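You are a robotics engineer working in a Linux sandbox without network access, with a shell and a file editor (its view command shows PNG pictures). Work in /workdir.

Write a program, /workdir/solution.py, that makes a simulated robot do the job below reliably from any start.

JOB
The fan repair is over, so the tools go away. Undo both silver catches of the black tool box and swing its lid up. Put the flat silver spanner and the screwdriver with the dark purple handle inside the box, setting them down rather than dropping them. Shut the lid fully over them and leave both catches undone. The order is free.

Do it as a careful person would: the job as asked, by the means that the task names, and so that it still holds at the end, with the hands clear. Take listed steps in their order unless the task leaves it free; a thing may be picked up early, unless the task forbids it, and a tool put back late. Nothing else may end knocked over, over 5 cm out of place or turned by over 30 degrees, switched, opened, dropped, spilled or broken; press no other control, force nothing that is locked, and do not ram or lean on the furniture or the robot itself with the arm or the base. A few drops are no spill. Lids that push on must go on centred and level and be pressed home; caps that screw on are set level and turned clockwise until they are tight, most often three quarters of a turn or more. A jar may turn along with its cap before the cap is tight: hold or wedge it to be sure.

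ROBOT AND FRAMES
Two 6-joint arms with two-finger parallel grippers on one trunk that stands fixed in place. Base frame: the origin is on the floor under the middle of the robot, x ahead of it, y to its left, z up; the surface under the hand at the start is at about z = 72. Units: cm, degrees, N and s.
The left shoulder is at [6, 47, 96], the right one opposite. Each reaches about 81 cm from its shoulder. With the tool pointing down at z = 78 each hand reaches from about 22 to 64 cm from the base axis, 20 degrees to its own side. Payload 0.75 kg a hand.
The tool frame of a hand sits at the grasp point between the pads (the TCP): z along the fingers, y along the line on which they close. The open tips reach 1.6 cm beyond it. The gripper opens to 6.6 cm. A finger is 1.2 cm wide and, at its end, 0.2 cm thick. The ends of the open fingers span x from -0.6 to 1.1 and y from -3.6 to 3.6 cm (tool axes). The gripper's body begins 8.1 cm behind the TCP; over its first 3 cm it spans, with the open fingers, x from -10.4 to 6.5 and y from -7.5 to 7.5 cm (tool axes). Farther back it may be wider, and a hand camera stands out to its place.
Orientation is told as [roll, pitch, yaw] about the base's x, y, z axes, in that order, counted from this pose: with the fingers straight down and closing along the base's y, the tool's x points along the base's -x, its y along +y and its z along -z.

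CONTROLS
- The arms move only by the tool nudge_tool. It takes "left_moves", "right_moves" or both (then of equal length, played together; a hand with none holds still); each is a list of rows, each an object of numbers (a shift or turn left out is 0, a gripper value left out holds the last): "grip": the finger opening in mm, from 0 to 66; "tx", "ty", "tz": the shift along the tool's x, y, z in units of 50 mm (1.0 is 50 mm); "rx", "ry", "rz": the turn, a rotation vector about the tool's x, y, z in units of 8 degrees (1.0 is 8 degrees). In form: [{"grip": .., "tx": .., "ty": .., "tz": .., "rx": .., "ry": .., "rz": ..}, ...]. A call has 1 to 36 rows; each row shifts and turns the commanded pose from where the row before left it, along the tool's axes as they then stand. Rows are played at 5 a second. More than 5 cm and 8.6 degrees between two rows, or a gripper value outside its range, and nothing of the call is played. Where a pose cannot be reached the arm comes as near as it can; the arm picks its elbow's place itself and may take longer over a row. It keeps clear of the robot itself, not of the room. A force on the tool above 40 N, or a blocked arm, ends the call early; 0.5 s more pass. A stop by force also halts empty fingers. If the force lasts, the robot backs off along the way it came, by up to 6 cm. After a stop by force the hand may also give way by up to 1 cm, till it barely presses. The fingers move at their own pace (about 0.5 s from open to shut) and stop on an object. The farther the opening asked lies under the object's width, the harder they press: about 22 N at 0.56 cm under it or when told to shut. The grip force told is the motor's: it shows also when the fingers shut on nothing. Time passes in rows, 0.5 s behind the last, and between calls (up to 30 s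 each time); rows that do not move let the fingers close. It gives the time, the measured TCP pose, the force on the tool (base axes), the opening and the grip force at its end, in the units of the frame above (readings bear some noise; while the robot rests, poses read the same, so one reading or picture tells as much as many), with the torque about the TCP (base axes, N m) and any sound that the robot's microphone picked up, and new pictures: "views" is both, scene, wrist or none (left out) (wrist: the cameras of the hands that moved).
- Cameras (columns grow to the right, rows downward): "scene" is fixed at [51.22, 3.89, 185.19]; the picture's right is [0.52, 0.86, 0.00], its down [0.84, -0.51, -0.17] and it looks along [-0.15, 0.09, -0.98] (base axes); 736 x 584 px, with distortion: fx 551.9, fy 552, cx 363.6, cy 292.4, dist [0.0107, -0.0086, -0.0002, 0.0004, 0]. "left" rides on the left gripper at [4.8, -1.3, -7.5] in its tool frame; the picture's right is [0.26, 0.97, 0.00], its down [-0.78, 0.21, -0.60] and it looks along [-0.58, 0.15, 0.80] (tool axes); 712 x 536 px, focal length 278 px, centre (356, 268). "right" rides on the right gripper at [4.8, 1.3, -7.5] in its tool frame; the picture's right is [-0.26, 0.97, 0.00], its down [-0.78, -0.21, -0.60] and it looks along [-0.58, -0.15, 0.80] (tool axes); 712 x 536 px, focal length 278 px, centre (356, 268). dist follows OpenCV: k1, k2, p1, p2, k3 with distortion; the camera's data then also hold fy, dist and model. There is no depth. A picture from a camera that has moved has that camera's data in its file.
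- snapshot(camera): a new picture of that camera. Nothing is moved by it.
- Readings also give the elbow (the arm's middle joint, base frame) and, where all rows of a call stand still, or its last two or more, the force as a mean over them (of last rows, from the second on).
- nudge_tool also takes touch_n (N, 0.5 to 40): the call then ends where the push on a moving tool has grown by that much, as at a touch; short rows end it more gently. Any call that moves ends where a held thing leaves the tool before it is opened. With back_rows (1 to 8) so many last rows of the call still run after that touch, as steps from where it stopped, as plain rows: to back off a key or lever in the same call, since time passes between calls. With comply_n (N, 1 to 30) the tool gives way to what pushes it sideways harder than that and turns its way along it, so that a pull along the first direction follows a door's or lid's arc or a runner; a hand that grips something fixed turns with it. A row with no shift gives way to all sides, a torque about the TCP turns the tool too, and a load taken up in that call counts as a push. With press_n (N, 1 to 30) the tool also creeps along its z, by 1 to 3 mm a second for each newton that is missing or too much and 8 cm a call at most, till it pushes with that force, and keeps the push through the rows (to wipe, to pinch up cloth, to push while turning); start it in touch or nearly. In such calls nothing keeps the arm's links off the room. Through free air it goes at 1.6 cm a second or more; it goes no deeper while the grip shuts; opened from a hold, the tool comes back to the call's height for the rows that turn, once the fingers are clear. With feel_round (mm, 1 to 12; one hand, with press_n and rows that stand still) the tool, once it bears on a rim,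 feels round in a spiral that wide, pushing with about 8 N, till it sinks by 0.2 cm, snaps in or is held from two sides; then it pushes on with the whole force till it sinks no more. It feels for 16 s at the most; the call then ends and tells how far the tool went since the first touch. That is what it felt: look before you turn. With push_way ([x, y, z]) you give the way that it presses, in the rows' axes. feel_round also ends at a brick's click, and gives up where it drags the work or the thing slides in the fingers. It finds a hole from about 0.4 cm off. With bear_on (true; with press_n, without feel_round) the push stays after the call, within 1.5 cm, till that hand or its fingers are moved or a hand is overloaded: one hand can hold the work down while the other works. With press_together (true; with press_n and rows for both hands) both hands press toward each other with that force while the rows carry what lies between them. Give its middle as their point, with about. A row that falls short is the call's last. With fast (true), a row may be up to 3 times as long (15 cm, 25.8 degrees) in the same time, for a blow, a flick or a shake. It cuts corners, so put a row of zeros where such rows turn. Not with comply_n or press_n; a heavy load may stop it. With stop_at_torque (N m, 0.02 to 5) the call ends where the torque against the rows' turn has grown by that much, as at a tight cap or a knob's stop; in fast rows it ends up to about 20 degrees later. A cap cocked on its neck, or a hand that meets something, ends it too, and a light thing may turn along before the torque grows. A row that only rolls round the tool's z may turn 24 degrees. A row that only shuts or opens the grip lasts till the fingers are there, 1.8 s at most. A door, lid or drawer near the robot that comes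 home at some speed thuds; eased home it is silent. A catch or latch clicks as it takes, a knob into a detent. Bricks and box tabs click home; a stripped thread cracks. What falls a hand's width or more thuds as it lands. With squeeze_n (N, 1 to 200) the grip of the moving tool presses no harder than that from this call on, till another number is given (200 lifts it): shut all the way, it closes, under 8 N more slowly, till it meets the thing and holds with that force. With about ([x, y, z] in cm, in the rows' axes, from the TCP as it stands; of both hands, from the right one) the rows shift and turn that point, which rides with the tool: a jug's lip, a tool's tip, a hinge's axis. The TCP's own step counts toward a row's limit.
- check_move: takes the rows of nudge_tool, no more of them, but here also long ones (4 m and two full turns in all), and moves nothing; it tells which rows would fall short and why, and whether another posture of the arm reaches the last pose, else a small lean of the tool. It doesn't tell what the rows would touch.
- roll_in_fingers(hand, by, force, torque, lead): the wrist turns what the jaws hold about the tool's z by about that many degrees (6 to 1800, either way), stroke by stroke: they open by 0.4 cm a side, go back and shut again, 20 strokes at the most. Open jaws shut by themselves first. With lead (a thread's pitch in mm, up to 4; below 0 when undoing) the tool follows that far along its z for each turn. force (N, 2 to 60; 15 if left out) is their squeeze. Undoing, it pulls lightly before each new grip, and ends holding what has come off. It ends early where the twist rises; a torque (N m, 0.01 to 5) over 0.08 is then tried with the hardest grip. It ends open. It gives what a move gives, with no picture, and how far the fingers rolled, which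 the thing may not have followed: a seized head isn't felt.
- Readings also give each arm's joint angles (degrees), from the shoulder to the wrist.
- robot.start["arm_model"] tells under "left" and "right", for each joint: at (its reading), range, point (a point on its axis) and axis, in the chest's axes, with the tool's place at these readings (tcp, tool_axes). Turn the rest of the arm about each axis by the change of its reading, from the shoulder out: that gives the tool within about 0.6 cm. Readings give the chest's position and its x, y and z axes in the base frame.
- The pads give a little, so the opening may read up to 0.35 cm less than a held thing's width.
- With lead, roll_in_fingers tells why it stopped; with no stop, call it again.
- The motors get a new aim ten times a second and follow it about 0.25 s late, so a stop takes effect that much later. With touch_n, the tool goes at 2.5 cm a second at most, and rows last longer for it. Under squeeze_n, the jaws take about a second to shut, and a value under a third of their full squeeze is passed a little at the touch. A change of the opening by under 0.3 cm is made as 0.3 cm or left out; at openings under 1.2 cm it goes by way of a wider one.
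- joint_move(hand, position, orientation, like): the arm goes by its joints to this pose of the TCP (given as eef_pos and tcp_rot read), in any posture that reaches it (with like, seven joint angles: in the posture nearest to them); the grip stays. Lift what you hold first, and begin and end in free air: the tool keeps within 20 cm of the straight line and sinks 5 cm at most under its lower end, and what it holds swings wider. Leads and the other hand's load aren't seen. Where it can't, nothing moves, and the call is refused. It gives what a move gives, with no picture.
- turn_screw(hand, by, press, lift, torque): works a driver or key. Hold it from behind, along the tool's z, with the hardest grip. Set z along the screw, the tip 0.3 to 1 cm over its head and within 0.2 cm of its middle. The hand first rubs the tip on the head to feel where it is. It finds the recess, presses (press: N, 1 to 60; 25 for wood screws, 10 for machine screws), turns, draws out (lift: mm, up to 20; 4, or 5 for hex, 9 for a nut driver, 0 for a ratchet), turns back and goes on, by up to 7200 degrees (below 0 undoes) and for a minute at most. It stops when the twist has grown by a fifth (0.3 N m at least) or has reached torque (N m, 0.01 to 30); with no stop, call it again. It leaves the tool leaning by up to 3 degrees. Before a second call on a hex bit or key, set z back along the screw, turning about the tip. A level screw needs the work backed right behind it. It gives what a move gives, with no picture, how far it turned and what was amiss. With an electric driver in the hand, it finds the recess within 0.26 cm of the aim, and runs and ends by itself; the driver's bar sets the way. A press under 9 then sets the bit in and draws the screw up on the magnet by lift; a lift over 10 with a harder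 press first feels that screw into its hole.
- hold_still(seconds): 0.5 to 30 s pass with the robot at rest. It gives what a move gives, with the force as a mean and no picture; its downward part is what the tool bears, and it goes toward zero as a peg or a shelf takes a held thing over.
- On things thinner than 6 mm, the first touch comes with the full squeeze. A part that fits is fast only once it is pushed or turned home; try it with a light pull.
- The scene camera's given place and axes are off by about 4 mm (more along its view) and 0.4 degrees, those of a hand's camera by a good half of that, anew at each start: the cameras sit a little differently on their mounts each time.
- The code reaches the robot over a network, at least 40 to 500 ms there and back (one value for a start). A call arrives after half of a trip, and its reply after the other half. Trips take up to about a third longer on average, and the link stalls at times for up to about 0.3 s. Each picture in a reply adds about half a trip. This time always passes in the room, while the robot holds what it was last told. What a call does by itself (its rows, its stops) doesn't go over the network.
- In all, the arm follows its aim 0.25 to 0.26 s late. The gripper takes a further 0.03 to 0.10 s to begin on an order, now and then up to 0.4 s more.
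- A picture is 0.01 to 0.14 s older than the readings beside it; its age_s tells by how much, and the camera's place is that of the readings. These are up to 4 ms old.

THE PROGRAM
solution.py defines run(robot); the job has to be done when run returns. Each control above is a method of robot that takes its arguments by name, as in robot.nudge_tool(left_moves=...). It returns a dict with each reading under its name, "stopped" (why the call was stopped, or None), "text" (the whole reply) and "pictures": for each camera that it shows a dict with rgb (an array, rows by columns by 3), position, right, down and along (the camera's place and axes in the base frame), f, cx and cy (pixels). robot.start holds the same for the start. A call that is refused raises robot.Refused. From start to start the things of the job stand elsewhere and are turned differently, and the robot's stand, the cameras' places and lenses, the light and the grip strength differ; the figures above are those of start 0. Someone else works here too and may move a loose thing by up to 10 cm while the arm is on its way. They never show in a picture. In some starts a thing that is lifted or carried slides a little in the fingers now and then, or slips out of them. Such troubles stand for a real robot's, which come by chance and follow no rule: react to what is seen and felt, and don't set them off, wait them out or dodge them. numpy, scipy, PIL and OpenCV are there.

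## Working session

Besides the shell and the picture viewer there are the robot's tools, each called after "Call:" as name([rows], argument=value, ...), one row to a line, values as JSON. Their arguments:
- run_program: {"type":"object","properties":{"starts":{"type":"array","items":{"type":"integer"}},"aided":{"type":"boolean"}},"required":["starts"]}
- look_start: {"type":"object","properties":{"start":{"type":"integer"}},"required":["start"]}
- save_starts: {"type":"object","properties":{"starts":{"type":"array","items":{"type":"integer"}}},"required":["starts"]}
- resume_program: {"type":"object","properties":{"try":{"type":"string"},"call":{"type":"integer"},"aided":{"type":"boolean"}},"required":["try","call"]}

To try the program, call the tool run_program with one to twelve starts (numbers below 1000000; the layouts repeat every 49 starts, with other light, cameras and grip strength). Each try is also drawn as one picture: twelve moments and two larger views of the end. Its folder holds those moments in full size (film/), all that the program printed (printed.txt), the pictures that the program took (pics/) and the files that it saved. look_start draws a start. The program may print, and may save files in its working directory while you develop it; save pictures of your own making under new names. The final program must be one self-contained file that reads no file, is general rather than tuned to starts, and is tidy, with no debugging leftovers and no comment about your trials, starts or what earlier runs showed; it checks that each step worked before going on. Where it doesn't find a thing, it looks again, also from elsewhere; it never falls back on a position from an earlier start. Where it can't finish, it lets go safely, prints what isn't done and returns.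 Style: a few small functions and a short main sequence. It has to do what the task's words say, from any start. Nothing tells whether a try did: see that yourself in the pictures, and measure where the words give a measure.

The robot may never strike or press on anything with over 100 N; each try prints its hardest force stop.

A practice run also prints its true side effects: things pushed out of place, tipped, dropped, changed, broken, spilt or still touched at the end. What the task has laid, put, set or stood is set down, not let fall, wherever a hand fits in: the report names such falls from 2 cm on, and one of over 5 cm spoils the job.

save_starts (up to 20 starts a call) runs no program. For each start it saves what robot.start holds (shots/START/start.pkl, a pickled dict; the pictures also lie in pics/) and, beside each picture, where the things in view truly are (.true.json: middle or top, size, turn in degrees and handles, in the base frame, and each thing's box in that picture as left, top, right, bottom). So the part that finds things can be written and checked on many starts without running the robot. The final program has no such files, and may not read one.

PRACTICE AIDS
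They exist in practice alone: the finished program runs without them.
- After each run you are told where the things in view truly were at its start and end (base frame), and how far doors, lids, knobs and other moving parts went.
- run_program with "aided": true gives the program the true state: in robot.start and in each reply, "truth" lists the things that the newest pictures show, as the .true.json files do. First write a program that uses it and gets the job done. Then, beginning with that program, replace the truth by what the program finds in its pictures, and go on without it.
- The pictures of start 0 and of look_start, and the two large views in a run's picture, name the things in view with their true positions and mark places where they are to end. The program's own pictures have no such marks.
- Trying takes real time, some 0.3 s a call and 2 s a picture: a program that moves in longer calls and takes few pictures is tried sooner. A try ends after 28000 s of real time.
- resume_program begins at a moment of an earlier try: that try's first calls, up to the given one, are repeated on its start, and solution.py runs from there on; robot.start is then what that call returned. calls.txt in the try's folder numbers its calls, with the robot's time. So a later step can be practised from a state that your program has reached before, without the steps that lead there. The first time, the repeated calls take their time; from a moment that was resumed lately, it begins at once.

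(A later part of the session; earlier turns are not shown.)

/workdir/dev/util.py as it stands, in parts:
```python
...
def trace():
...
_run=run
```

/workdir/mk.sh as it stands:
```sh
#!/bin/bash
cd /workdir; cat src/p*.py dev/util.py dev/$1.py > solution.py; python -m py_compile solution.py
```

```bash
cd /workdir && cat src/p3.py src/p4.py src/p45.py
```

```text
# ---------------------------------------------------------------- paths at the box

DOWN = rot(Y, 180)
PAD = shift(0.25, 0, TIP)       # the middle between the fingertips' ends


def box_blocks(box, lid, undone=()):
    """The box's walls, its catches, and its lid with the lip and the handle, as obstacles."""
    blocks = [block(box @ rot(Z, turn), (out - 0.6, -half, TABLE), (out, half, 84.3))
              for turn, out, half in ((0, 10.2, 19.7), (90, 19.7, 10.2), (180, 10.2, 19.7), (270, 19.7, 10.2))]
    blocks += [block(box @ shift(y=side * CATCH_SPACING), (10.5, -1.9, 80), (15.6, 1.9, 82.5) if side in undone else (12.3, 1.9, 86.5))
               for side in (-1, 1)]
    if lid is not None:
        blocks += [block(box @ lid_swing(lid), (-10.2, -19.8, 84.4), (10.2, 19.8, 89.7)),
                   block(box @ lid_swing(lid), (10.2, -13, 84.4), (11.2, 13, 86.5)),
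                   block(box @ lid_swing(lid), (-1.1, -8, 89.7), (1.1, 8, 91.7))]
    return blocks


def keyframes(*rows):
    """The columns of a table of key poses, with steps put in between."""
    return resampled(np.array(rows, float), np.full(len(rows) - 1, 2.0 - 1e-3)).T


def catch_paths(box, side):
    """Shut fingertips slide down the lid behind a catch's tab and lever it out and down."""
    out, up, late = np.array([(1.2, 8.5, 0), (0.3, 6.6, 0), (-0.1, 5.3, 0), (-0.1, 4.3, 0), (0.2, 3.2, 0), (1.5, 2.7, 0.3),
                              (2.7, 1.9, 0.6), (3.6, 0.5, 1), (3.9, -1.3, 1), (4.1, 1.5, 1), (4.1, 5, 1), (3.5, 9, 1)]).T
    tilt, more, last_lean, roll, twist = choices(np.arange(-30, 31, 10), [0, 4, 8], [-5, 0, 5, 12], [90, -90], [-30, 0, 30])
    lean = (4 + abs(tilt) / 5 + more) * (1 - late) + last_lean * late
    tips = box @ CATCH_PIVOT @ shift(out, side * CATCH_SPACING, up) @ rot(X, tilt) @ rot(Y, lean)
    cost = abs(tilt) / 30 + (8 - more) / 4 + (12 - last_lean) / 20 + abs(twist) / 60
    return tips @ rot(Z, roll + late * twist) @ DOWN @ inverse(PAD), cost.ravel()


# Key poses of the lower fingertip at the lid's front edge:
# lid angle, distance out from the edge and up from it, depth under it, the hand's turn against the lid, finger gap.
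LIFT_BY_LIP = [(0, 4, -0.7, 0, -15, 6.6), (0, -0.2, -0.7, 0, -15, 6.6), (1, -0.2, 0, 0, -22, 6.6), (5, -0.3, 0, 0, -28, 6.6)]
SWING_BY_RIM = [(8, -0.3, 0, 1.2, -18, 6.6), (15, -0.3, 0, 1.8, -10, 6.6), (27, -0.3, 0, 2, 5, 6.6),
                (40, -0.1, 0, 2, 22, 6.6), (50, 0.1, 0, 2, 35, 5), (52, 0.5, 1, 2, 42, 0), (57, 0.4, 0.55, 2, 55, 0),
                (62, 0.3, 0.2, 2, 70, 0), *[(angle, -0.1, 0, 2.2, 84, 0) for angle in (67, 80, 92, 104)],
                (104, -2.1, 0, 2.2, 84, 4), (104, -2.1, 0, -3.5, 84, 4)]
LOWER_BY_LIP = [(4, 0, 0, 0, -23, 6.6), (2.3, 0.9, 0, 0, -22, 6.6), (2.3, 5, 0, 0, -20, 6.6)]


def rim_paths(box, keys):
    """One finger carries the lid by its lip, then by its rim; near upright the jaws pinch its front wall."""
    angle, out, up, depth, turn, gap = keys
    yaw, last_yaw, spot, roll = choices(np.arange(-45, 46, 15), np.arange(-45, 46, 15), [-15, -7, 0, 7, 15], [0, 180])
    cost = abs(yaw) / 45 + abs(last_yaw) / 90 + abs(spot) / 10
    yaw = yaw + (last_yaw - yaw) * np.minimum(angle / 63, 1)
    touch = box @ lid_swing(angle) @ shift(10.5 + out, spot * np.interp(angle, (25, 58), (0, 1)), 84.4 + up) @ rot(Y, turn)
    tips = touch @ shift(0.6 * abs(np.sin(np.radians(yaw))) - depth, 0, gap / 2) @ rot(Z, yaw)
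    return tips @ rot(Y, -90) @ rot(Z, 90 + roll) @ inverse(PAD), cost.ravel()


def handle_paths(box, motions):
    """The jaws come down on the carry handle, take it through the motions (box frame) and draw back."""
    tilt, lean, spot, roll = choices(np.arange(-50, 51, 10), [0, 10, 20], [-4, 0, 4], [90, -90])
    cost = abs(tilt) / 100 + lean / 15 + abs(spot) / 20
    back = np.r_[4, np.zeros(len(motions)), 4]
    motions = np.concatenate([motions[:1], motions, motions[-1:]])
    grasp = box @ motions @ shift(0, spot, 91.2) @ rot(Y, lean) @ shift(z=0.6 * abs(np.sin(np.radians(tilt))) + lean / 50 - 1.1)
    return grasp @ rot(X, tilt) @ shift(z=back) @ rot(Z, roll) @ DOWN @ inverse(PAD), cost.ravel()


def fork_paths(box, goal):
    """The open jaws straddle the carry handle, twist against it and so slide the box to the goal."""
    share, twist, back = keyframes((0, 60, 5), (0, 60, 0), (0, 33, 0), (0.5, 33, 0), (1, 33, 0), (1, 60, 0), (1, 60, 5))
    tilt, spot, roll = choices(np.arange(-40, 41, 10), [-2, 0, 2], [0, 180])
    way = 1 if goal[2] > box[2] else -1
    fork = flat_pose((box + share[:, None] * (goal - box)).T) @ shift(0, spot, 91.2) @ rot(Z, -way * twist) @ rot(Y, tilt)
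    tips = fork @ shift(z=back + abs(tilt) / 200 - 1.1)
    return tips @ rot(Z, roll) @ DOWN @ inverse(PAD), (abs(tilt) / 40 + abs(spot) / 4).ravel()


def viewpoints(arm, target, blocks, spread, slant, nearest, farthest):
    """Joint poses in free air whose camera sees a place near the target (x, y, z) past the fingers."""
    draws = np.random.default_rng(1).uniform((-spread, -spread, 0, 0, nearest, 0), (spread, spread, 360, 1, farthest, 360), (6000, 6))
    x, y, around, aslant, away, roll = draws.T
    cameras = shift(*target) @ shift(x, y) @ rot(Z, around) @ rot(Y, 180 - slant * aslant ** 0.5) @ shift(z=-away)
    mount = inverse(arm.tool) @ arm.camera_pose(arm.reading, arm.errors)
    q = joints_for(arm.side, cameras @ rot(Z, roll) @ rot(X, -22) @ inverse(mount))
    return q[clearance(arm.side, q, hand_shape(6.6), blocks) > 2.5]


def lookouts(arm, box, blocks, count=10):
    """A short tour of varied viewpoints round the box."""
    q = viewpoints(arm, (*box[:2], 89), blocks, 10, 60, 24, 42)
    q = q[q[:, 2] > 42][:4 * count]
    if len(q) < count:
        return []
    gaps = np.linalg.norm((q[:, None] - q) / [0.6, 0.8, 1, 1.2, 1, 2.5], axis=2)
    chosen = [np.linalg.norm(q - arm.joints, axis=1).argmin()]
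    while len(chosen) < count:
        chosen.append(gaps[chosen].min(0).argmax())
    tour = [chosen.pop(0)]
    while chosen:
        tour.append(chosen.pop(np.linalg.norm(q[chosen] - q[tour[-1]], axis=1).argmin()))
    return q[tour]


# ---------------------------------------------------------------- finding the tools

CELL = 0.25
SEEN = 0.42     # the least score of a tool that is really there


def silver(red, green, blue):
    return (red + green + blue) / 3 - 2 * np.maximum(red - blue - 0.15, 0)


def scarlet(red, green, blue):
    return red - np.maximum(green, blue)


def purple(red, green, blue):
    return 6 * np.minimum((red + blue) / 2 - green, 0.3 - (red - green) / 2)


class Tool:
    """A tool along its own x. Stripes (colour, from, to, width) tell its look, balls (x, radius) its shape."""

    def __init__(self, name, height, width, balance, most_roll, stripes, balls):
        self.name, self.height, self.width, self.balance, self.stripes = name, height, width, balance, stripes
        self.opening, self.rolls = width + 1.8, np.arange(-most_roll, most_roll + 1, 5)
        self.shape = np.array([(x, 0, 0, radius) for x, radius in balls])
        self.spot = None        # where it was last seen: x, y, heading

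    def held_by(self, arm):
        return abs(arm.gap - self.width) < 0.75

    def seen_at(self, spot):
        """A tool that looks the same from both ends keeps the heading it had."""
        if self.spot is not None and not self.balance and abs(wrapped(spot[2] - self.spot[2])) > 90:
            spot = spot + (0, 0, 180)
        self.spot = spot

    def balls_in(self, frame):
        return place(inverse(frame) @ flat_pose(self.spot) @ shift(z=TABLE + self.height), self.shape[:, :3])


def tools_to_put_away():
    return [Tool("spanner", 0.4, 1.5, 0.0, 10, [(silver, x, x + 4.5, 1.5) for x in (-6.9, -2.4, 2.1)],
                 [(-7.5, 1.2), (-5, 0.8), (-2.5, 0.8), (0, 0.8), (2.5, 0.8), (5, 0.9), (7.2, 1.5)]),
            Tool("screwdriver", 1.4, 2.6, -4.5, 40, [(purple, -9, -3.5, 2.6), (scarlet, -0.7, 2, 1.3)],
                 [(-8.3, 1.4), (-6, 1.4), (-4, 1.4), (-2, 1.1), (1, 0.7), (4, 0.4), (7, 0.4), (9.3, 0.4)])]


def top_view(view, frame, reach):
    """Log colours of a square of the frame's xy plane, rows along its y."""
    x, y = np.meshgrid(*[np.arange(-reach, reach + CELL / 2, CELL)] * 2)
    pixels = view.pixels(place(frame, np.stack([x, y, 0 * x], -1)))
    return np.array([view.sample(view.logs[..., channel], pixels) for channel in range(3)])


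def find_tool(view, tool, near=(45, 10), reach=55):
    """The likeliest (x, y, heading) of a lying tool, and how well its stripes stand out from both their sides."""
    logs = top_view(view, shift(*near[:2], TABLE + tool.height), reach)
    maps = {colour: colour(*logs) for colour, *_ in tool.stripes}
    maps = {colour: np.fmax(values, np.nanmedian(values)) for colour, values in maps.items()}
    middle, best = reach / CELL, (0.0, None)
    for heading in range(0, 360, 3):
        turn = cv2.getRotationMatrix2D((middle, middle), heading, 1)
        turned_maps = {colour: cv2.warpAffine(values, turn, values.shape, borderMode=cv2.BORDER_REPLICATE)
                       for colour, values in maps.items()}
        score = 1.0
        for colour, start, end, width in tool.stripes:
            mean = cv2.blur(turned_maps[colour], (round((end - start) / CELL) | 1, round(0.85 * width / CELL) | 1))
            sides = np.maximum(*(np.roll(mean, round(side * (width / 2 + 1.7) / CELL), 0) for side in (-1, 1)))
            score = score * np.roll(np.maximum(mean - sides, 0), -round((start + end) / 2 / CELL), 1)
        _, top, _, cell = cv2.minMaxLoc(score)
        x, y, _ = place(flat_pose((*near[:2], heading)), [(*CELL * (np.array(cell) - middle), 0)])[0]
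        if top > best[0] and 17 < x < 67 and -40 < y < 62:
            best = top, np.array([x, y, heading])
    return best[1], best[0] ** (1 / len(tool.stripes))


# ---------------------------------------------------------------- paths at the tools

HOLDS = np.transpose(grid(np.arange(-40, 41, 10), [0, 180]))      # the hand's lean along a tool, and its flip
FLOOR = TABLE + 0.4     # inside the box
SET_ASIDE_COST = 4


class Surface:
    """A level surface, the resting poses that are to be tried on it, and the things that lie there."""
    REACH = 55

    def __init__(self, frame, rests, tools):
        self.frame, self.rests, self.tools = frame, rests, tools
        self.eye, self.room = np.array([0, 0, 100]), np.full((1, 1), 10.0)

    def cells(self, points):
        """Where points of the surface's frame show on it from the camera, as (column, row) of its map."""
        behind = self.eye + (points - self.eye) * self.eye[Z] / (self.eye[Z] - points[..., 2:])
        return (behind[..., :2] + self.REACH) / CELL

    def lookup(self, image, points):
        return map_coordinates(image, np.moveaxis(self.cells(points), -1, 0)[::-1], order=1, mode="nearest")

    def map_things(self, view, screen):
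        """Map the room round all that stands out by tint or brightness, or is hidden by the screen's corners."""
        to_surface, logs = inverse(self.frame), top_view(view, self.frame, self.REACH)
        self.eye, light = place(to_surface, view.pose[None, :3, 3])[0], logs.mean(0)
        usual = [np.nanmedian(self.lookup(channel, place(to_surface, self.rests[:, :3, 3]))) for channel in logs - light]
        odd = ~(np.linalg.norm(logs - light - np.reshape(usual, (3, 1, 1)), axis=0) < 0.2)
        for kind in (cv2.MORPH_TOPHAT, cv2.MORPH_BLACKHAT):
            odd |= cv2.morphologyEx(np.nan_to_num(light), kind, np.ones((17, 17))) > 0.4
        odd = cv2.morphologyEx(np.uint8(odd), cv2.MORPH_OPEN, np.ones((2, 2)))
        for tool in self.tools:
            cv2.polylines(odd, [np.int32(self.cells(tool.balls_in(self.frame)))], False, 0, round(4 / CELL))
        cv2.fillConvexPoly(odd, cv2.convexHull(np.int32(self.cells(place(to_surface, screen)))), 1)
        self.room = CELL * cv2.distanceTransform(1 - odd, cv2.DIST_L2, 5)

    def crowding(self, poses, shape):
        """How deep a shape at these poses reaches into other things; tall things count as rare, flat tools for little."""
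        points, size = place(inverse(self.frame) @ poses, shape[:, :3]), shape[:, 3] + 0.8
        likely = np.clip(1.6 - (points[..., Z] - shape[:, 3]) / 6, 0, 1)
        depth = likely * np.maximum(size - self.lookup(self.room, points), 0)
        for tool in self.tools:
            gaps = np.linalg.norm(points[..., None, :] - tool.balls_in(self.frame), axis=-1) - tool.shape[:, 3]
            depth += tool.height ** 2 * np.maximum(size - gaps.min(-1), 0)
        return depth.sum(-1)

    def free_rests(self, tool, blocks, most_crowding):
        """The resting poses in which the tool fits between the obstacles and the other things."""
        poses = self.rests @ shift(z=tool.height)
        room = (distance(blocks, place(poses, tool.shape[:, :3])) - tool.shape[:, 3]).min(-1)
        return self.rests[(room > 1) & (self.crowding(poses, tool.shape) < most_crowding)]


def across_grain(view):
    """The heading across the table's grain, away from the robot."""
    slope_y, slope_x = np.gradient(cv2.GaussianBlur(top_view(view, shift(50, 10, TABLE), 30).mean(0), (0, 0), 1))
    return np.angle(np.nanmean(np.exp(2j * np.arctan2(slope_y, slope_x))), deg=True) / 2


def way_to_edge(view, frame):
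    """How far the table goes on against the frame's x: up to the first long and clear step in colour."""
    red, green, blue = np.nan_to_num(top_view(view, frame, 30)[..., round(30 / CELL)::-1])
    bands = np.array([cv2.blur(band, (2, 21)) for band in (green, 3 * (red - green), 3 * (green - blue))])
    return CELL * (np.median(np.linalg.norm(bands[..., 5:] - bands[..., :-5], axis=0), axis=0) > 0.11).argmax()


def hand_paths(tool, rests, hold, roll):
    """The hand comes down to a tool that rests at these poses, at last along its fingers, until a tip bears on the surface."""
    lean, flip = hold
    (lean_sin, roll_sin), (lean_cos, roll_cos) = np.sin(np.radians([lean, roll])), np.cos(np.radians([lean, roll]))
    sink = ((tool.height - (tool.width / 2 + 0.2) * abs(roll_sin)) / roll_cos - 0.6 * abs(lean_sin)) / lean_cos
    grasp = shift(tool.balance, 0, tool.height) @ rot(X, roll) @ rot(Y, lean) @ rot(Z, flip) @ shift(z=-sink)
    up = np.array([13, 9, 6, 2.5, -0.2])
    return rests[..., None, :, :] @ (shift(0, -np.clip(up, 0, 1.3) * roll_sin / roll_cos, up) @ grasp @ DOWN @ inverse(PAD))


def held_shape(tool, hold):
    """The tool's balls in the frame of the hand that holds it."""
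    in_hand = inverse(hand_paths(tool, np.eye(4), hold, 0)[-1]) @ shift(z=tool.height)
    return np.c_[place(in_hand, tool.shape[:, :3]), tool.shape[:, 3]]


class Handling:
    """What it costs to take a tool up or set it down, for each arm, hold and resting pose, at the best roll."""

    def __init__(self, arms, tool, rests, rolls, blocks, surface=None, room=0.3):
        self.rests = rests
        costs = np.full((len(arms), len(HOLDS), len(rests), len(rolls)), np.inf)
        hand, body = hand_shape(tool.opening), hand_shape(0, 0)
        for (i, hold), (j, roll) in itertools.product(enumerate(HOLDS), enumerate(rolls)):
            if (place(hand_paths(tool, np.eye(4), hold, roll)[-1], body[:, :3])[:, Z] - body[:, 3]).min() > 1.5:
                paths, shape = hand_paths(tool, rests, hold, roll), np.vstack([hand, held_shape(tool, hold)])
                costs[:, i, :, j] = [path_costs(arm, paths[:, [0, 2, 3, 4]], shape, blocks, room) for arm in arms]
                costs[:, i, :, j] += (hold[0] / 30) ** 2 + 1.5 * (roll / max(rolls)) ** 2
                if surface:
                    reached = np.isfinite(costs[:, i, :, j]).any(0)
                    costs[:, i, reached, j] += surface.crowding(paths[reached, -1], hand) / 2
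        if surface:
            costs += 1.5 * surface.crowding(rests @ shift(z=tool.height), tool.shape)[:, None]
        self.costs, self.rolls = costs.min(-1), np.array(rolls)[costs.argmin(-1)]
```

```bash
cd /workdir && cat src/p5.py src/p6.py src/p7.py; ls src/
```

```text
# ---------------------------------------------------------------- the job

PARKED = np.array([-15, -20, 91, 0, 109, -15.0])


class Bench:
    """The robot and what it knows of the box."""

    def __init__(self, robot):
        self.robot, self.arms = robot, [Arm(robot, "left"), Arm(robot, "right")]
        self.scene_pose = None
        self.box, self.home, self.lid, self.undone = None, None, SHUT, []
        self.tools, self.lain = tools_to_put_away(), []     # lain: the spots where tools were first seen

    def blocks(self, clutter=3.5, with_lid=True, box=None):
        blocks = ROBOT + WALLS + table_top(clutter)
        if self.box is None:
            return blocks + table_top(22)
        return blocks + box_blocks(flat_pose(self.box if box is None else box), self.lid if with_lid else None, self.undone)

    def plan(self, paths, gap, box=None, lid=True):
        """The best of these paths (tool poses, costs) at the box; the fingertips are free to touch."""
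        return best_path(self.arms, *paths, hand_shape(gap, 2), self.blocks(with_lid=lid, box=box))

    def park(self):
        for arm in self.arms:
            if abs(arm.joints - PARKED).max() > 10:
                travel(arm, PARKED, self.blocks())

    def scene(self):
        view = View(self.robot.snapshot(camera="scene")["pictures"]["scene"])
        view.pose = view.told if self.scene_pose is None else self.scene_pose
        return view

    def look(self):
        """With the arms out of the way, find the box anew and see whether its lid is open. Gives the picture."""
        self.park()
        for _ in range(3):
            view = self.scene()
            fits = {lid: find_box(view, lid, self.box, 12, 36) for lid in (SHUT, OPEN)}
            lid = max(fits, key=lambda state: fits[state][1])
            if fits[lid][1] > 0.35:
                self.box, self.lid = fits[lid][0], lid
                return view
        raise Unfinished("the tool box is lost from sight")

    def box_stayed(self, within):
        return corner_shift(find_box(self.scene(), self.lid, self.box, 12, 30)[0], self.box) < within

    def approach(self, planner, grip):
        """Bring an arm to the start of the planner's path; plan anew if the box has been moved meanwhile."""
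        trusted = False
        for _ in range(4):
            _, arm, path = planner()
            if arm is None:
                raise Unfinished("the tool box is out of reach")
            travel(arm, path[0], self.blocks(), grip)
            if trusted or self.box_stayed(1.2):
                arm.settle(path[0], 0.3)
                return arm, path
            before = self.box
            self.look()
            trusted = corner_shift(before, self.box) < 0.5
        raise Unfinished("the tool box does not stay in its place")


def corner_shift(first, second):
    corners = [(10, 20, 0), (-10, -20, 0), (10, -20, 0)]
    return np.linalg.norm(place(flat_pose(first), corners) - place(flat_pose(second), corners), axis=1).max()


def survey(bench):
    """Find the box, tell its front from its back, and calibrate arms and cameras on it."""
    for _ in range(3):
        bench.park()
        bench.box, share = find_box(bench.scene(), SHUT, (50, -5, 180), 30, 90)
        if share < 0.3:
            continue
        views = []
        for arm in bench.arms:
            for q in lookouts(arm, bench.box, bench.blocks(20)):
                travel(arm, q, bench.blocks(12), 6.6, views="wrist")
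                views.append(View(arm.reply["pictures"][arm.hand], arm))
            travel(arm, PARKED, bench.blocks(12))
        if not bench.box_stayed(1.8):
            continue
        scene = bench.scene()
        box, miss = calibrate(bench.arms, views, scene, bench.box)
        if miss < 1.5:
            box[2] -= 180 * (catch_shine(views, box) < 0.25)
            bench.box, bench.home, bench.scene_pose = box, box, scene.pose
            return
    raise Unfinished("the tool box was not found")


def slide_box(bench, goal):
    arm, path = bench.approach(lambda: bench.plan(fork_paths(bench.box, goal), 6.6), 6.6)
    arm.follow(path[1:], pace=0.8, free=False)
    bench.look()


def catch_plan(bench, side, box):
    return bench.plan(catch_paths(flat_pose(box), side), 0, box)


def reachable_place(bench, side):
    """A place for the box, not far from its own, where this catch is well within reach."""
    moves = np.transpose(grid([0, -2, -4, -6], [0], np.arange(-30, 31, 5)))
    for move in sorted(moves, key=lambda step: abs(step) @ (4, 0, 1)):
        if catch_plan(bench, side, bench.home + move)[1]:
            return bench.home + move + (-0.7, 0, 4 * np.sign(move[2]))
    raise Unfinished("a catch is out of reach")


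def undo_catch(bench, side):
    for _ in range(6):
        if not catch_plan(bench, side, bench.box)[1]:
            slide_box(bench, reachable_place(bench, side))
            continue
        arm, path = bench.approach(lambda: catch_plan(bench, side, bench.box), 0)
        arm.follow(path[:2], pace=1)
        arm.settle(path[1])
        arm.heard = ""
        if not arm.follow(path[2:], pace=0.6, free=False):
            arm.follow(path[-3:], pace=1, free=False)
        bench.undone += [side] * ("click" in arm.heard)
        bench.look()
        if side in bench.undone:
            return
    raise Unfinished("a catch did not come undone")


def return_box(bench):
    for _ in range(3):
        if np.linalg.norm((bench.box - bench.home) / (2.5, 2.5, 10)) > 1:
            slide_box(bench, bench.home)


def swing_by_handle(bench, planner):
    arm, path = bench.approach(planner, 5.5)
    arm.follow(path[1:2], pace=1)
    arm.settle(path[1], 0.2)
    arm.follow(path[1:2], 0, free=False)
    held = 1.4 < arm.gap < 3.2 and arm.follow(path[2:-1], pace=1, free=False)
    arm.follow([arm.joints], 5.5, free=False)
    arm.follow([path[-1 if held else 0]], pace=1)


def swing_by_rim(bench, table):
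    keys = keyframes(*table)
    arm, path = bench.approach(lambda: bench.plan(rim_paths(flat_pose(bench.box), keys), 6.6, lid=False), keys[5, 0])
    arm.follow(path[1:], keys[5, 1:], pace=0.8, free=False)


def swing_lid(bench, goal):
    """Open or shut the lid: by the carry handle if an arm can follow it all the way, else by the rim."""
    motions = lid_swing(np.linspace(0, 103, 21))[::1 if goal == OPEN else -1]

    def handle_plan():
        return bench.plan(handle_paths(flat_pose(bench.box), motions), 5.5, lid=False)

    for _ in range(3):
        if handle_plan()[1]:
            swing_by_handle(bench, handle_plan)
        else:
            swing_by_rim(bench, LIFT_BY_LIP + SWING_BY_RIM if goal == OPEN else SWING_BY_RIM[::-1] + LOWER_BY_LIP)
        bench.lid = goal
        bench.look()
        if bench.lid == goal:
            return
    raise Unfinished("the lid did not follow")


def hand_view(bench, arm, target, pose):
    """A picture of a place from above, taken from as close to a joint pose as may be; nothing if out of reach."""
    q = viewpoints(arm, (*target[:2], TABLE), bench.blocks(), 1, 25, 23, 32)
    if not len(q):
        return None
    travel(arm, q[np.linalg.norm(q - pose, axis=1).argmin()], bench.blocks(), 6.6, views="wrist")
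    return View(arm.reply["pictures"][arm.hand], arm)


def shows(view, tool, *where):
    """Note the tool's spot if the picture shows it."""
    spot, score = find_tool(view, tool, *where) if view else (None, 0)
    if score > SEEN:
        tool.seen_at(spot)
    return score > SEEN


def peer(bench, arm, tool, near, pose):
    return shows(hand_view(bench, arm, near, pose), tool, near, 22)


def locate(bench, tool):
    """Find a tool in the scene picture, or else with the hands' cameras. Gives the scene picture."""
    view = bench.look()
    if shows(view, tool):
        return view
    places = [bench.box, *itertools.product((28, 42, 56), range(-30, 56, 14))]
    for near in places if tool.spot is None else [tool.spot] + places:
        if any(peer(bench, arm, tool, near, arm.joints) for arm in bench.arms[::1 if near[1] > 0 else -1]):
            return bench.look()
    raise Unfinished(f"the {tool.name} was not found")


def find_tools(bench):
    for tool in bench.tools:
        locate(bench, tool)
        bench.lain.append(tool.spot)


def lies_inside(bench, tool):
    return (abs(tool.balls_in(flat_pose(bench.box))[:, :2]) < (10.2, 19.7)).all()


def lid_corners(bench):
    return place(flat_pose(bench.box) @ lid_swing(bench.lid), np.transpose(grid([-10.5, 10.5], [-20, 20], [84.4, 89])))


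def table_surface(bench, view, others):
    """The table from its front edge on, which follows its grain; sideways it spans the box and the tools' first spots."""
    to_table, stretch = rot(Z, -across_grain(view)), [(-4, 0, 0), (4, 0, 0)]
    known = np.vstack([place(to_table @ flat_pose(bench.home), np.transpose(grid([-9, 9], [-19, 19], [0]))),
                       *place(to_table @ flat_pose(np.transpose(bench.lain)), stretch)])
    (front, right, _), (_, left, _) = known.min(0), known.max(0)
    front += 4 - way_to_edge(view, inverse(to_table) @ shift(front + 2, (left + right) / 2, TABLE))
    rests = flat_pose(grid(np.arange(22, 60, 2), np.arange(-50, 50, 2), np.arange(0, 360, 20))) @ shift(z=TABLE)
    depth, side, _ = place(to_table @ rests, stretch).T
    beside_box = (abs(place(inverse(flat_pose(bench.box)), rests[:, :3, 3]))[:, :2] > (13, 23)).any(1)
    table = Surface(shift(40, 0, TABLE), rests[((depth > front) & (side > right) & (side < left)).all(0) & beside_box], others)
    table.map_things(view, lid_corners(bench))
    return table


def box_surface(bench, view, others):
    """The floor of the box; what lies on it shows only while the lid is open."""
    frame = flat_pose(bench.box) @ shift(z=FLOOR)
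    floor = Surface(frame, frame @ flat_pose(grid(np.arange(-6, 6.1), np.arange(-12, 12.1, 1.5), np.arange(0, 360, 15))), others)
    if bench.lid == OPEN:
        floor.map_things(view, lid_corners(bench))
    return floor


def next_carry(bench, tool, view):
    """The first of the easiest series of carries into the box: (arm, hold, roll, next resting pose, roll there).

    A tool is set aside on the table first where that brings it into the other arm's reach, or out of the way of the
    lid or a catch. Gives nothing if the next carry has to wait for the lid to be open."""
    arms, box, here = bench.arms, flat_pose(bench.box), flat_pose(tool.spot)[None] @ shift(z=TABLE)
    now, later = bench.blocks(-5), ROBOT + WALLS + box_blocks(box, OPEN, (-1, 1))
    others = [other for other in bench.tools if other is not tool]
    floor = box_surface(bench, view, others)
    put = Handling(arms, tool, floor.free_rests(tool, later, np.inf), np.arange(-30, 31, 10), later, floor)
    into_box = put.costs.min(-1, keepdims=True)
    take = Handling(arms, tool, here, tool.rolls, later)
    costs = take.costs + put.costs
    direct = costs.min()
    if direct > 2 * SET_ASIDE_COST:
        table = table_surface(bench, view, others)
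        rests = table.free_rests(tool, now + later, 0.3)
        aside, again = (Handling(arms, tool, rests, [-10, 0, 10], blocks, table, 1.0) for blocks in (now, later))
        onward = SET_ASIDE_COST + (again.costs + into_box).min((0, 1))
        twice = SET_ASIDE_COST + (aside.costs + (aside.costs + onward).min(-1, keepdims=True)).min((0, 1))
        first = Handling(arms, tool, here, tool.rolls, now)
        detours = first.costs + aside.costs + np.minimum(onward, twice)
        if detours.min() < direct:
            take, put, costs = first, aside, detours
    if costs.min() == np.inf:
        raise Unfinished(f"the {tool.name} is out of reach")
    if costs.min() == direct and bench.lid == SHUT:
        return None
    best = hand, hold, rest = np.unravel_index(costs.argmin(), costs.shape)
    return arms[hand], HOLDS[hold], take.rolls[hand, hold, 0], put.rests[rest], put.rolls[best]


def come_down(arm, path):
    """Lower the hand until it bears on something. Tells whether the way was free; if not, the hand goes back up."""
    if arm.follow(path[1:-1], pace=1.5) and arm.short_of(path[-2]) < 1.3:
        arm.settle(path[-2], 0.15)
        if arm.follow(path[-1:], pace=0.5, free=False):
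            return True
    arm.jams.append(arm.tool)
    arm.follow(path[2::-1], pace=1.2)
    return False


def take_up(bench, arm, tool, path):
    travel(arm, path[0], bench.blocks(), tool.opening)
    if not come_down(arm, path):
        return False
    arm.follow(path[-1:], 0, free=False)
    if not tool.held_by(arm):
        arm.follow(path[-1:], tool.opening, free=False)
    arm.follow(path[::-1], pace=1.2)
    return tool.held_by(arm)


def set_down(bench, arm, tool, hold, path):
    """Tells whether the tool was let go at the path's end."""
    travel(arm, path[0], bench.blocks(), load=[held_shape(tool, hold)])
    if not tool.held_by(arm) or not come_down(arm, path):
        return False
    arm.follow([arm.joints], tool.opening, pace=0.3, free=False)
    arm.follow(path[-2::-1], pace=1.2)
    return True


def carry(bench, tool, sure, arm, hold, roll, rest, rest_roll):
    """Take a tool up where the hand's camera sees it and set it down at rest. Tells whether it is seen there."""
    def path_to(pose, at_roll):
        return joints_for(arm.side, hand_paths(tool, pose, hold, at_roll))

    planned = flat_pose(tool.spot) @ shift(z=TABLE)
    if not peer(bench, arm, tool, tool.spot, path_to(planned, roll)[0]) and not sure:
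        return False
    seen = flat_pose(tool.spot) @ shift(z=TABLE)
    source = path_to(seen, roll)
    if step_size(inverse(planned) @ seen) > 2.5 or np.isnan(source).any() or not take_up(bench, arm, tool, source):
        return False
    try:
        if not set_down(bench, arm, tool, hold, path_to(rest, rest_roll)):
            return False
    finally:
        if tool.held_by(arm):
            set_down(bench, arm, tool, hold, source)
    tool.spot = np.r_[rest[:2, 3], angle_of(rest[1, 0], rest[0, 0])]
    return peer(bench, arm, tool, tool.spot, arm.joints)


def advance(bench, tool):
    """Bring a tool into the open box; while that is shut, to a place from which it can go in later."""
    before = None
    for _ in range(8):
        view = locate(bench, tool)
        if lies_inside(bench, tool):
            return
        sure, before = before is not None and corner_shift(before, tool.spot) < 2, tool.spot
        step = next_carry(bench, tool, view)
        if step is None or carry(bench, tool, sure, *step) and lies_inside(bench, tool):
            return
    raise Unfinished(f"the {tool.name} could not be carried")


def advance_tools(bench):
    for tool in bench.tools:
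        advance(bench, tool)


def undo_catches(bench):
    for side in sorted((-1, 1), key=lambda side: catch_plan(bench, side, bench.box)[0]):
        undo_catch(bench, side)
    return_box(bench)


def open_lid(bench):
    swing_lid(bench, OPEN)


def shut_lid(bench):
    swing_lid(bench, SHUT)
    return_box(bench)


def withdraw(bench):
    """Open the hands and take them away from the table."""
    for arm in bench.arms:
        try:
            arm.follow([arm.joints], max(arm.gap, 4), free=False)
            travel(arm, PARKED, bench.blocks())
        except (Unfinished, bench.robot.Refused) as trouble:
            print(f"The {arm.hand} hand is not clear: {trouble}")


STEPS = [("find the box", survey), ("find the tools", find_tools), ("clear the tools out of the way", advance_tools),
         ("undo the catches", undo_catches), ("open the lid", open_lid), ("put the tools in", advance_tools),
         ("shut the lid", shut_lid)]


def run(robot):
    bench = Bench(robot)
    for done, (_, step) in enumerate(STEPS):
        try:
            step(bench)
        except (Unfinished, robot.Refused) as trouble:
            print(f"Stopped: {trouble}. Not done: {', '.join(name for name, _ in STEPS[done:])}.")
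            withdraw(bench)
            return
    print("Both tools are in the box, the lid is shut and the catches are undone.")
p1.py
p2.py
p3.py
p4.py
p45.py
p5.py
p6.py
p7.py
```

```bash
cd /workdir && cat > dev/e20.py <<'EOF'
def run(robot):
    trace(); _run(robot)
EOF
./mk.sh e20
```

```text
(no output)
```

Call:
run_program(starts=[2,3,12,33], aided=true)

```text
start 2: the program ran to its end; ended at 489 s after 148 calls; force stops 1, the hardest at 49 N; side effects: none; picture: runs/028_start2/film.png
truly, at the start (base frame, cm): left tool box catch middle [34.6, 6.2, 84.3], turned to 0.0 degrees (shut 0.0, open 100.0); right tool box catch middle [34.6, -16.2, 84.3], turned to 0.0 degrees (shut 0.0, open 100.0); tool box lid middle [45.8, -5.0, 88.7], turned to -0.0 degrees (shut 0.0, open 105.0); spanner middle [29.5, 29.8, 72.4], turned 149.0 degrees; tool box middle [45.9, -5.0, 78.1], turned -90.0 degrees; cross-head screwdriver middle [31.7, 2.9, 73.5], turned -89.0 degrees
truly, at the end (base frame, cm): left tool box catch middle [33.0, 7.7, 81.4], turned to 100.0 degrees (shut 0.0, open 100.0); right tool box catch middle [31.5, -14.6, 81.4], turned to 100.0 degrees (shut 0.0, open 100.0); tool box lid middle [44.7, -4.2, 88.7], turned to -0.0 degrees (shut 0.0, open 105.0); spanner middle [48.2, -6.2, 72.8], turned -124.0 degrees; tool box middle [44.7, -4.2, 78.1], turned -94.0 degrees; cross-head screwdriver middle [46.5, -10.8, 74.2], turned -111.0 degrees
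truly, parts that move: left tool box catch turns from 0 (shut) to 100 (open) degrees: 0 at the start, 0 to 100 on the way, 100 at the end; right tool box catch turns from 0 (shut) to 100 (open) degrees: 0 at the start, 0 to 100 on the way, 100 at the end; tool box lid turns from 0 (shut) to 105 (open) degrees: -0 at the start, -0 to 105 on the way, -0 at the end; rim ring clip turns from 0 (shut) to 80 (open) degrees: 80 at the start, 80 to 80 on the way, 80 at the end
Both tools are in the box, the lid is shut and the catches are undone.

start 3: the program ran to its end; ended at 350 s after 102 calls; force stops 0; side effects: none; picture: runs/028_start3/film.png
truly, at the start (base frame, cm): left tool box catch middle [34.6, 4.1, 84.3], turned to 0.0 degrees (shut 0.0, open 100.0); right tool box catch middle [34.0, -18.3, 84.3], turned to 0.0 degrees (shut 0.0, open 100.0); tool box lid middle [45.5, -7.4, 88.7], turned to -0.0 degrees (shut 0.0, open 105.0); spanner middle [30.4, 31.4, 72.4], turned -147.0 degrees; tool box middle [45.6, -7.4, 78.1], turned -92.0 degrees; cross-head screwdriver middle [25.9, 4.2, 73.5], turned 72.0 degrees
truly, at the end (base frame, cm): left tool box catch middle [32.3, 3.7, 81.4], turned to 100.0 degrees (shut 0.0, open 100.0); right tool box catch middle [32.1, -18.7, 81.4], turned to 100.0 degrees (shut 0.0, open 100.0); tool box lid middle [44.7, -7.7, 88.7], turned to -0.0 degrees (shut 0.0, open 105.0); spanner middle [47.9, -7.6, 72.8], turned -119.0 degrees; tool box middle [44.7, -7.7, 78.1], turned -91.0 degrees; cross-head screwdriver middle [50.4, -1.2, 74.4], turned 75.0 degrees
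truly, parts that move: left tool box catch turns from 0 (shut) to 100 (open) degrees: 0 at the start, 0 to 100 on the way, 100 at the end; right tool box catch turns from 0 (shut) to 100 (open) degrees: 0 at the start, 0 to 100 on the way, 100 at the end; tool box lid turns from 0 (shut) to 105 (open) degrees: -0 at the start, -0 to 105 on the way, -0 at the end; rim ring clip turns from 0 (shut) to 80 (open) degrees: 80 at the start, 80 to 80 on the way, 80 at the end
Both tools are in the box, the lid is shut and the catches are undone.

start 12: the program ran to its end; ended at 570 s after 175 calls; force stops 1, the hardest at 40 N; side effects: none; picture: runs/028_start12/film.png
truly, at the start (base frame, cm): left tool box catch middle [58.0, -15.2, 84.3], turned to 0.0 degrees (shut 0.0, open 100.0); right tool box catch middle [55.7, 7.1, 84.3], turned to 0.0 degrees (shut 0.0, open 100.0); tool box lid middle [45.7, -5.2, 88.7], turned to -0.0 degrees (shut 0.0, open 105.0); spanner middle [25.7, 26.4, 72.4], turned -95.0 degrees; tool box middle [45.6, -5.2, 78.1], turned 96.0 degrees; cross-head screwdriver middle [27.4, 3.9, 73.5], turned 107.0 degrees
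truly, at the end (base frame, cm): left tool box catch middle [59.4, -12.5, 81.4], turned to 100.0 degrees (shut 0.0, open 100.0); right tool box catch middle [54.3, 9.3, 81.4], turned to 100.0 degrees (shut 0.0, open 100.0); tool box lid middle [44.7, -4.4, 88.7], turned to -0.0 degrees (shut 0.0, open 105.0); spanner middle [44.2, -6.3, 72.8], turned 163.0 degrees; tool box middle [44.7, -4.4, 78.1], turned 103.0 degrees; cross-head screwdriver middle [42.2, 0.3, 73.7], turned -77.0 degrees
truly, parts that move: left tool box catch turns from 0 (shut) to 100 (open) degrees: 0 at the start, 0 to 100 on the way, 100 at the end; right tool box catch turns from 0 (shut) to 100 (open) degrees: 0 at the start, 0 to 100 on the way, 100 at the end; tool box lid turns from 0 (shut) to 105 (open) degrees: -0 at the start, -0 to 105 on the way, -0 at the end; rim ring clip turns from 0 (shut) to 80 (open) degrees: 80 at the start, 80 to 80 on the way, 80 at the end
Both tools are in the box, the lid is shut and the catches are undone.

start 33: the program ran to its end; ended at 578 s after 178 calls; force stops 0; side effects: none; picture: runs/028_start33/film.png
truly, at the start (base frame, cm): left tool box catch middle [39.4, -1.5, 84.3], turned to 0.0 degrees (shut 0.0, open 100.0); right tool box catch middle [42.0, -23.7, 84.3], turned to 0.0 degrees (shut 0.0, open 100.0); tool box lid middle [51.8, -11.3, 88.7], turned to -0.0 degrees (shut 0.0, open 105.0); spanner middle [50.8, 26.7, 72.4], turned -98.0 degrees; tool box middle [51.9, -11.3, 78.1], turned -83.0 degrees; cross-head screwdriver middle [35.0, -3.9, 73.5], turned -90.0 degrees
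truly, at the end (base frame, cm): left tool box catch middle [37.8, -2.2, 81.4], turned to 100.0 degrees (shut 0.0, open 100.0); right tool box catch middle [40.9, -24.4, 81.4], turned to 100.0 degrees (shut 0.0, open 100.0); tool box lid middle [51.7, -11.6, 88.7], turned to -0.0 degrees (shut 0.0, open 105.0); spanner middle [56.3, -11.8, 72.8], turned -110.0 degrees; tool box middle [51.8, -11.6, 78.1], turned -82.0 degrees; cross-head screwdriver middle [54.2, -16.9, 74.1], turned -81.0 degrees
truly, parts that move: left tool box catch turns from 0 (shut) to 100 (open) degrees: 0 at the start, 0 to 100 on the way, 100 at the end; right tool box catch turns from 0 (shut) to 100 (open) degrees: 0 at the start, 0 to 100 on the way, 100 at the end; tool box lid turns from 0 (shut) to 105 (open) degrees: -0 at the start, -0 to 105 on the way, -0 at the end; rim ring clip turns from 0 (shut) to 80 (open) degrees: 80 at the start, 80 to 80 on the way, 80 at the end
Both tools are in the box, the lid is shut and the catches are undone.
```

```bash
cd /workdir; cut -c1-260 runs/028_start2/trace.txt
```

```text
cal 20 (array([ 46.29,  -4.8 , 180.15]), np.float64(0.7016649137626858)) [array([-1.5,  0.3, -0.7,  2.9,  1.9,  1.5]), array([ 0.6,  0.5, -0.4, -1.3, -0.9, -0.5])]
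saved s0 t 115.4
== find the box [ 46.29  -4.8  180.15]
 find spa None [ 30.   29.9 150. ] 1.08
 find scr None [ 32.3   3.3 273. ] 0.68
saved s1 t 115.4
== find the tools [ 46.29  -4.8  180.1 ]
 find spa None [ 30.   29.9 150. ] 1.08
 next spa None 4s
 find scr None [ 32.3   3.3 273. ] 0.68
 next scr l [0 0] 35 -> [40. 26. 72.] -140 0 5s
 find scr l [ 31.8   3.1 270. ] 1.07
 find scr None [ 32.3   3.3 273. ] 0.66
 next scr l [20  0] 35 -> [38. 24. 72.] -140 0 7s
 find scr l [ 31.8   3.1 270. ] 0.99
   come_down l 170.9 err [-0.1  0.1  0.6] gap 4.46 ner [29.5, 29.8, 72.4] 149.0 t1 ver [31.7, 2.9, 73.5] -89.0 t0  
   take_up l 172.2 err [ 0.2 -0.1  0.4] gap 2.81 ner [29.5, 29.8, 72.4] 149.0 t1 ver [32.2, 2.7, 73.5] -90.0 t2  
   travel l 179.8 err [ 0.1  0.3 -0.1] gap 2.48 ner [29.5, 29.8, 72.4] 149.0 t1 ver [38.2, 24.3, 84.7] -141.0 t55  
   come_down l 185.4 err [ 0.7 -0.5  1.6] gap 2.48 ner [29.5, 29.8, 72.4] 149.0 t1 ver [38.8, 23.4, 73.4] -141.0 t56  
   set_down l 187.4 err [ 0.2 -0.3  0.1] gap 4.39 ner [29.5, 29.8, 72.4] 149.0 t1 ver [38.5, 23.7, 73.3] -141.0 t30  
 find scr l [ 38.7  23.9 219. ] 0.73
 find scr None [ 39.5  23.9 219. ] 0.58
 next scr None 4s
saved s2 t 198.1
== clear the tools out of the way [ 46.28  -4.8  180.12]
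   undo_catch r 220.7 err [0.  0.2 0.2] gap 0.0 l 0.0 r 99.9 lid -0.0 box [45.9, -5.0, 78.1] -90.0 t0 heard: click 
   undo_catch r 221.8 err [-0.   0.2  0.2] gap 0.0 l 0.0 r 99.9 lid -0.0 box [45.9, -5.0, 78.1] -90.0 t0  
   undo_catch r 249.1 err [-0.2  0.1  0.2] gap 0.0 l 99.9 r 99.9 lid -0.0 box [45.9, -5.0, 78.1] -90.0 t0 heard: click 
   undo_catch r 250.2 err [-0.2  0.1  0.3] gap 0.0 l 99.9 r 99.9 lid -0.0 box [45.9, -5.0, 78.1] -90.0 t0  
saved s3 t 257.2
== undo the catches [ 46.29  -4.81 180.1 ]
   swing_by_rim r 272.2 err [-0.2 -0.  -0.4] gap 6.52 l 100.0 r 100.0 lid 39.1 box [45.9, -5.0, 78.1] -90.0 t0  
   swing_by_rim r 279.5 err [-0.  0.  0.] gap 1.04 l 100.0 r 100.0 lid 80.7 box [45.4, -5.2, 78.1] -89.0 t0  
   swing_by_rim r 286.9 err [ 0.1 -0.2  0.1] gap 4.0 l 100.0 r 100.0 lid 105.0 box [45.4, -5.2, 78.1] -89.0 t0  
   swing_by_rim r 288.4 err [ 0.1 -0.3  0. ] gap 4.0 l 100.0 r 100.0 lid 105.0 box [45.4, -5.2, 78.1] -89.0 t0  
 look [ 45.96  -5.17 180.92] 105 [0.55, 0.91]
saved s4 t 295.1
== open the lid [ 45.96  -5.17 180.92]
 find spa None [ 30.4  29.7 330. ] 1.08
 next spa l [-10 180] 0 -> [48.8 -6.6 72.4] -119 30 4s
 find spa l [ 29.4  30.  150. ] 0.59
   come_down l 313.9 err [-0.1 -0.1  0.2] gap 3.28 ner [29.5, 29.8, 72.4] 149.0 t1 ver [38.5, 23.7, 73.3] -141.0 t30  
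   take_up l 315.1 err [0.3 0.3 0.2] gap 1.26 ner [29.7, 30.1, 72.4] 150.0 t1 ver [38.5, 23.7, 73.3] -141.0 t30  
   come_down l 328.8 err [0.3 0.  0.2] gap 1.26 ner [48.7, -6.7, 73.3] -119.0 t30 ver [38.5, 23.7, 73.3] -141.0 t30  
   set_down l 330.9 err [ 0.3 -0.2  0.3] gap 3.28 ner [49.0, -6.9, 72.8] -120.0 t1 ver [38.5, 23.7, 73.3] -141.0 t30  
 find spa l [49.2 -6.5 63. ] 0.47
 find scr None [ 39.5  23.9 219. ] 0.54
 next scr l [-20   0] 0 -> [ 47.7 -11.2  72.4] -104 30 4s
 find scr l [ 38.6  23.8 219. ] 0.96
   come_down l 359.8 err [ 0.1 -0.2  0.3] gap 4.5 ner [49.0, -6.9, 72.8] -120.0 t1 ver [38.5, 23.7, 73.3] -141.0 t30  
   take_up l 360.9 err [ 0.2 -0.2  0.3] gap 2.84 ner [49.0, -6.9, 72.8] -120.0 t1 ver [38.9, 23.4, 73.3] -140.0 t30  
   come_down l 376.6 err [-0.1 -0.2  0.3] gap 2.81 ner [49.0, -6.9, 72.8] -120.0 t1 ver [47.2, -11.4, 74.5] -104.0 t1  
   set_down l 378.7 err [ 0.2 -0.2  0.2] gap 4.43 ner [48.9, -6.8, 72.8] -120.0 t1 ver [47.7, -11.6, 74.2] -107.0 t33  
 find scr l [ 48.1 -11.6 249. ] 0.83
saved s5 t 384.3
== put the tools in [ 45.71  -5.19 180.07]
   travel l 391.7 err [ 14.7 -57.9 -23.8] gap 6.59 ner [48.9, -6.8, 72.8] -120.0 t1 ver [47.7, -11.6, 74.2] -107.0 t33  NOT OK None
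   travel l 393.8 err [-16.6 -26.7 -20.7] gap 6.52 ner [47.0, -5.4, 72.8] -121.0 t1 ver [45.6, -10.1, 74.2] -109.0 t33  NOT OK stopped in row 8 (left hand): the force on the tool passed its limit at 49 N (the readings are from after the stop); the commanded po
 look [ 43.73  -3.65 178.93] 105 [0.62, 0.92]
 look [ 44.91  -3.64 179.69] 105 [0.59, 0.88]
   swing_by_rim r 445.0 err [-0.5  0.4 -0.1] gap 0.94 l 100.0 r 100.0 lid 81.8 box [43.7, -3.6, 78.1] -90.0 t0  
   swing_by_rim r 452.3 err [-0.  -0.2 -0.7] gap 6.44 l 100.0 r 100.0 lid 36.5 box [42.7, -4.1, 78.1] -90.0 t0  
   swing_by_rim r 457.7 err [-0.1 -0.4 -0.3] gap 6.41 l 100.0 r 100.0 lid -0.0 box [42.5, -4.1, 78.1] -90.0 t0 heard: thud 
 look [ 42.98  -3.87 180.43] 0 [0.81, 0.29]
   slide_box r 480.1 err [-0.1  0.2 -0.1] gap 6.41 l 100.0 r 100.0 lid -0.0 box [44.7, -4.2, 78.1] -94.0 t0  
   slide_box r 483.3 err [ 0.2 -0.   0.1] gap 6.41 l 100.0 r 100.0 lid -0.0 box [44.7, -4.2, 78.1] -94.0 t0  
 look [ 45.17  -4.01 176.51] 0 [0.77, 0.3]
saved s6 t 489.2
== shut the lid [ 45.17  -4.01 176.51]
Both tools are in the box, the lid is shut and the catches are undone.
```

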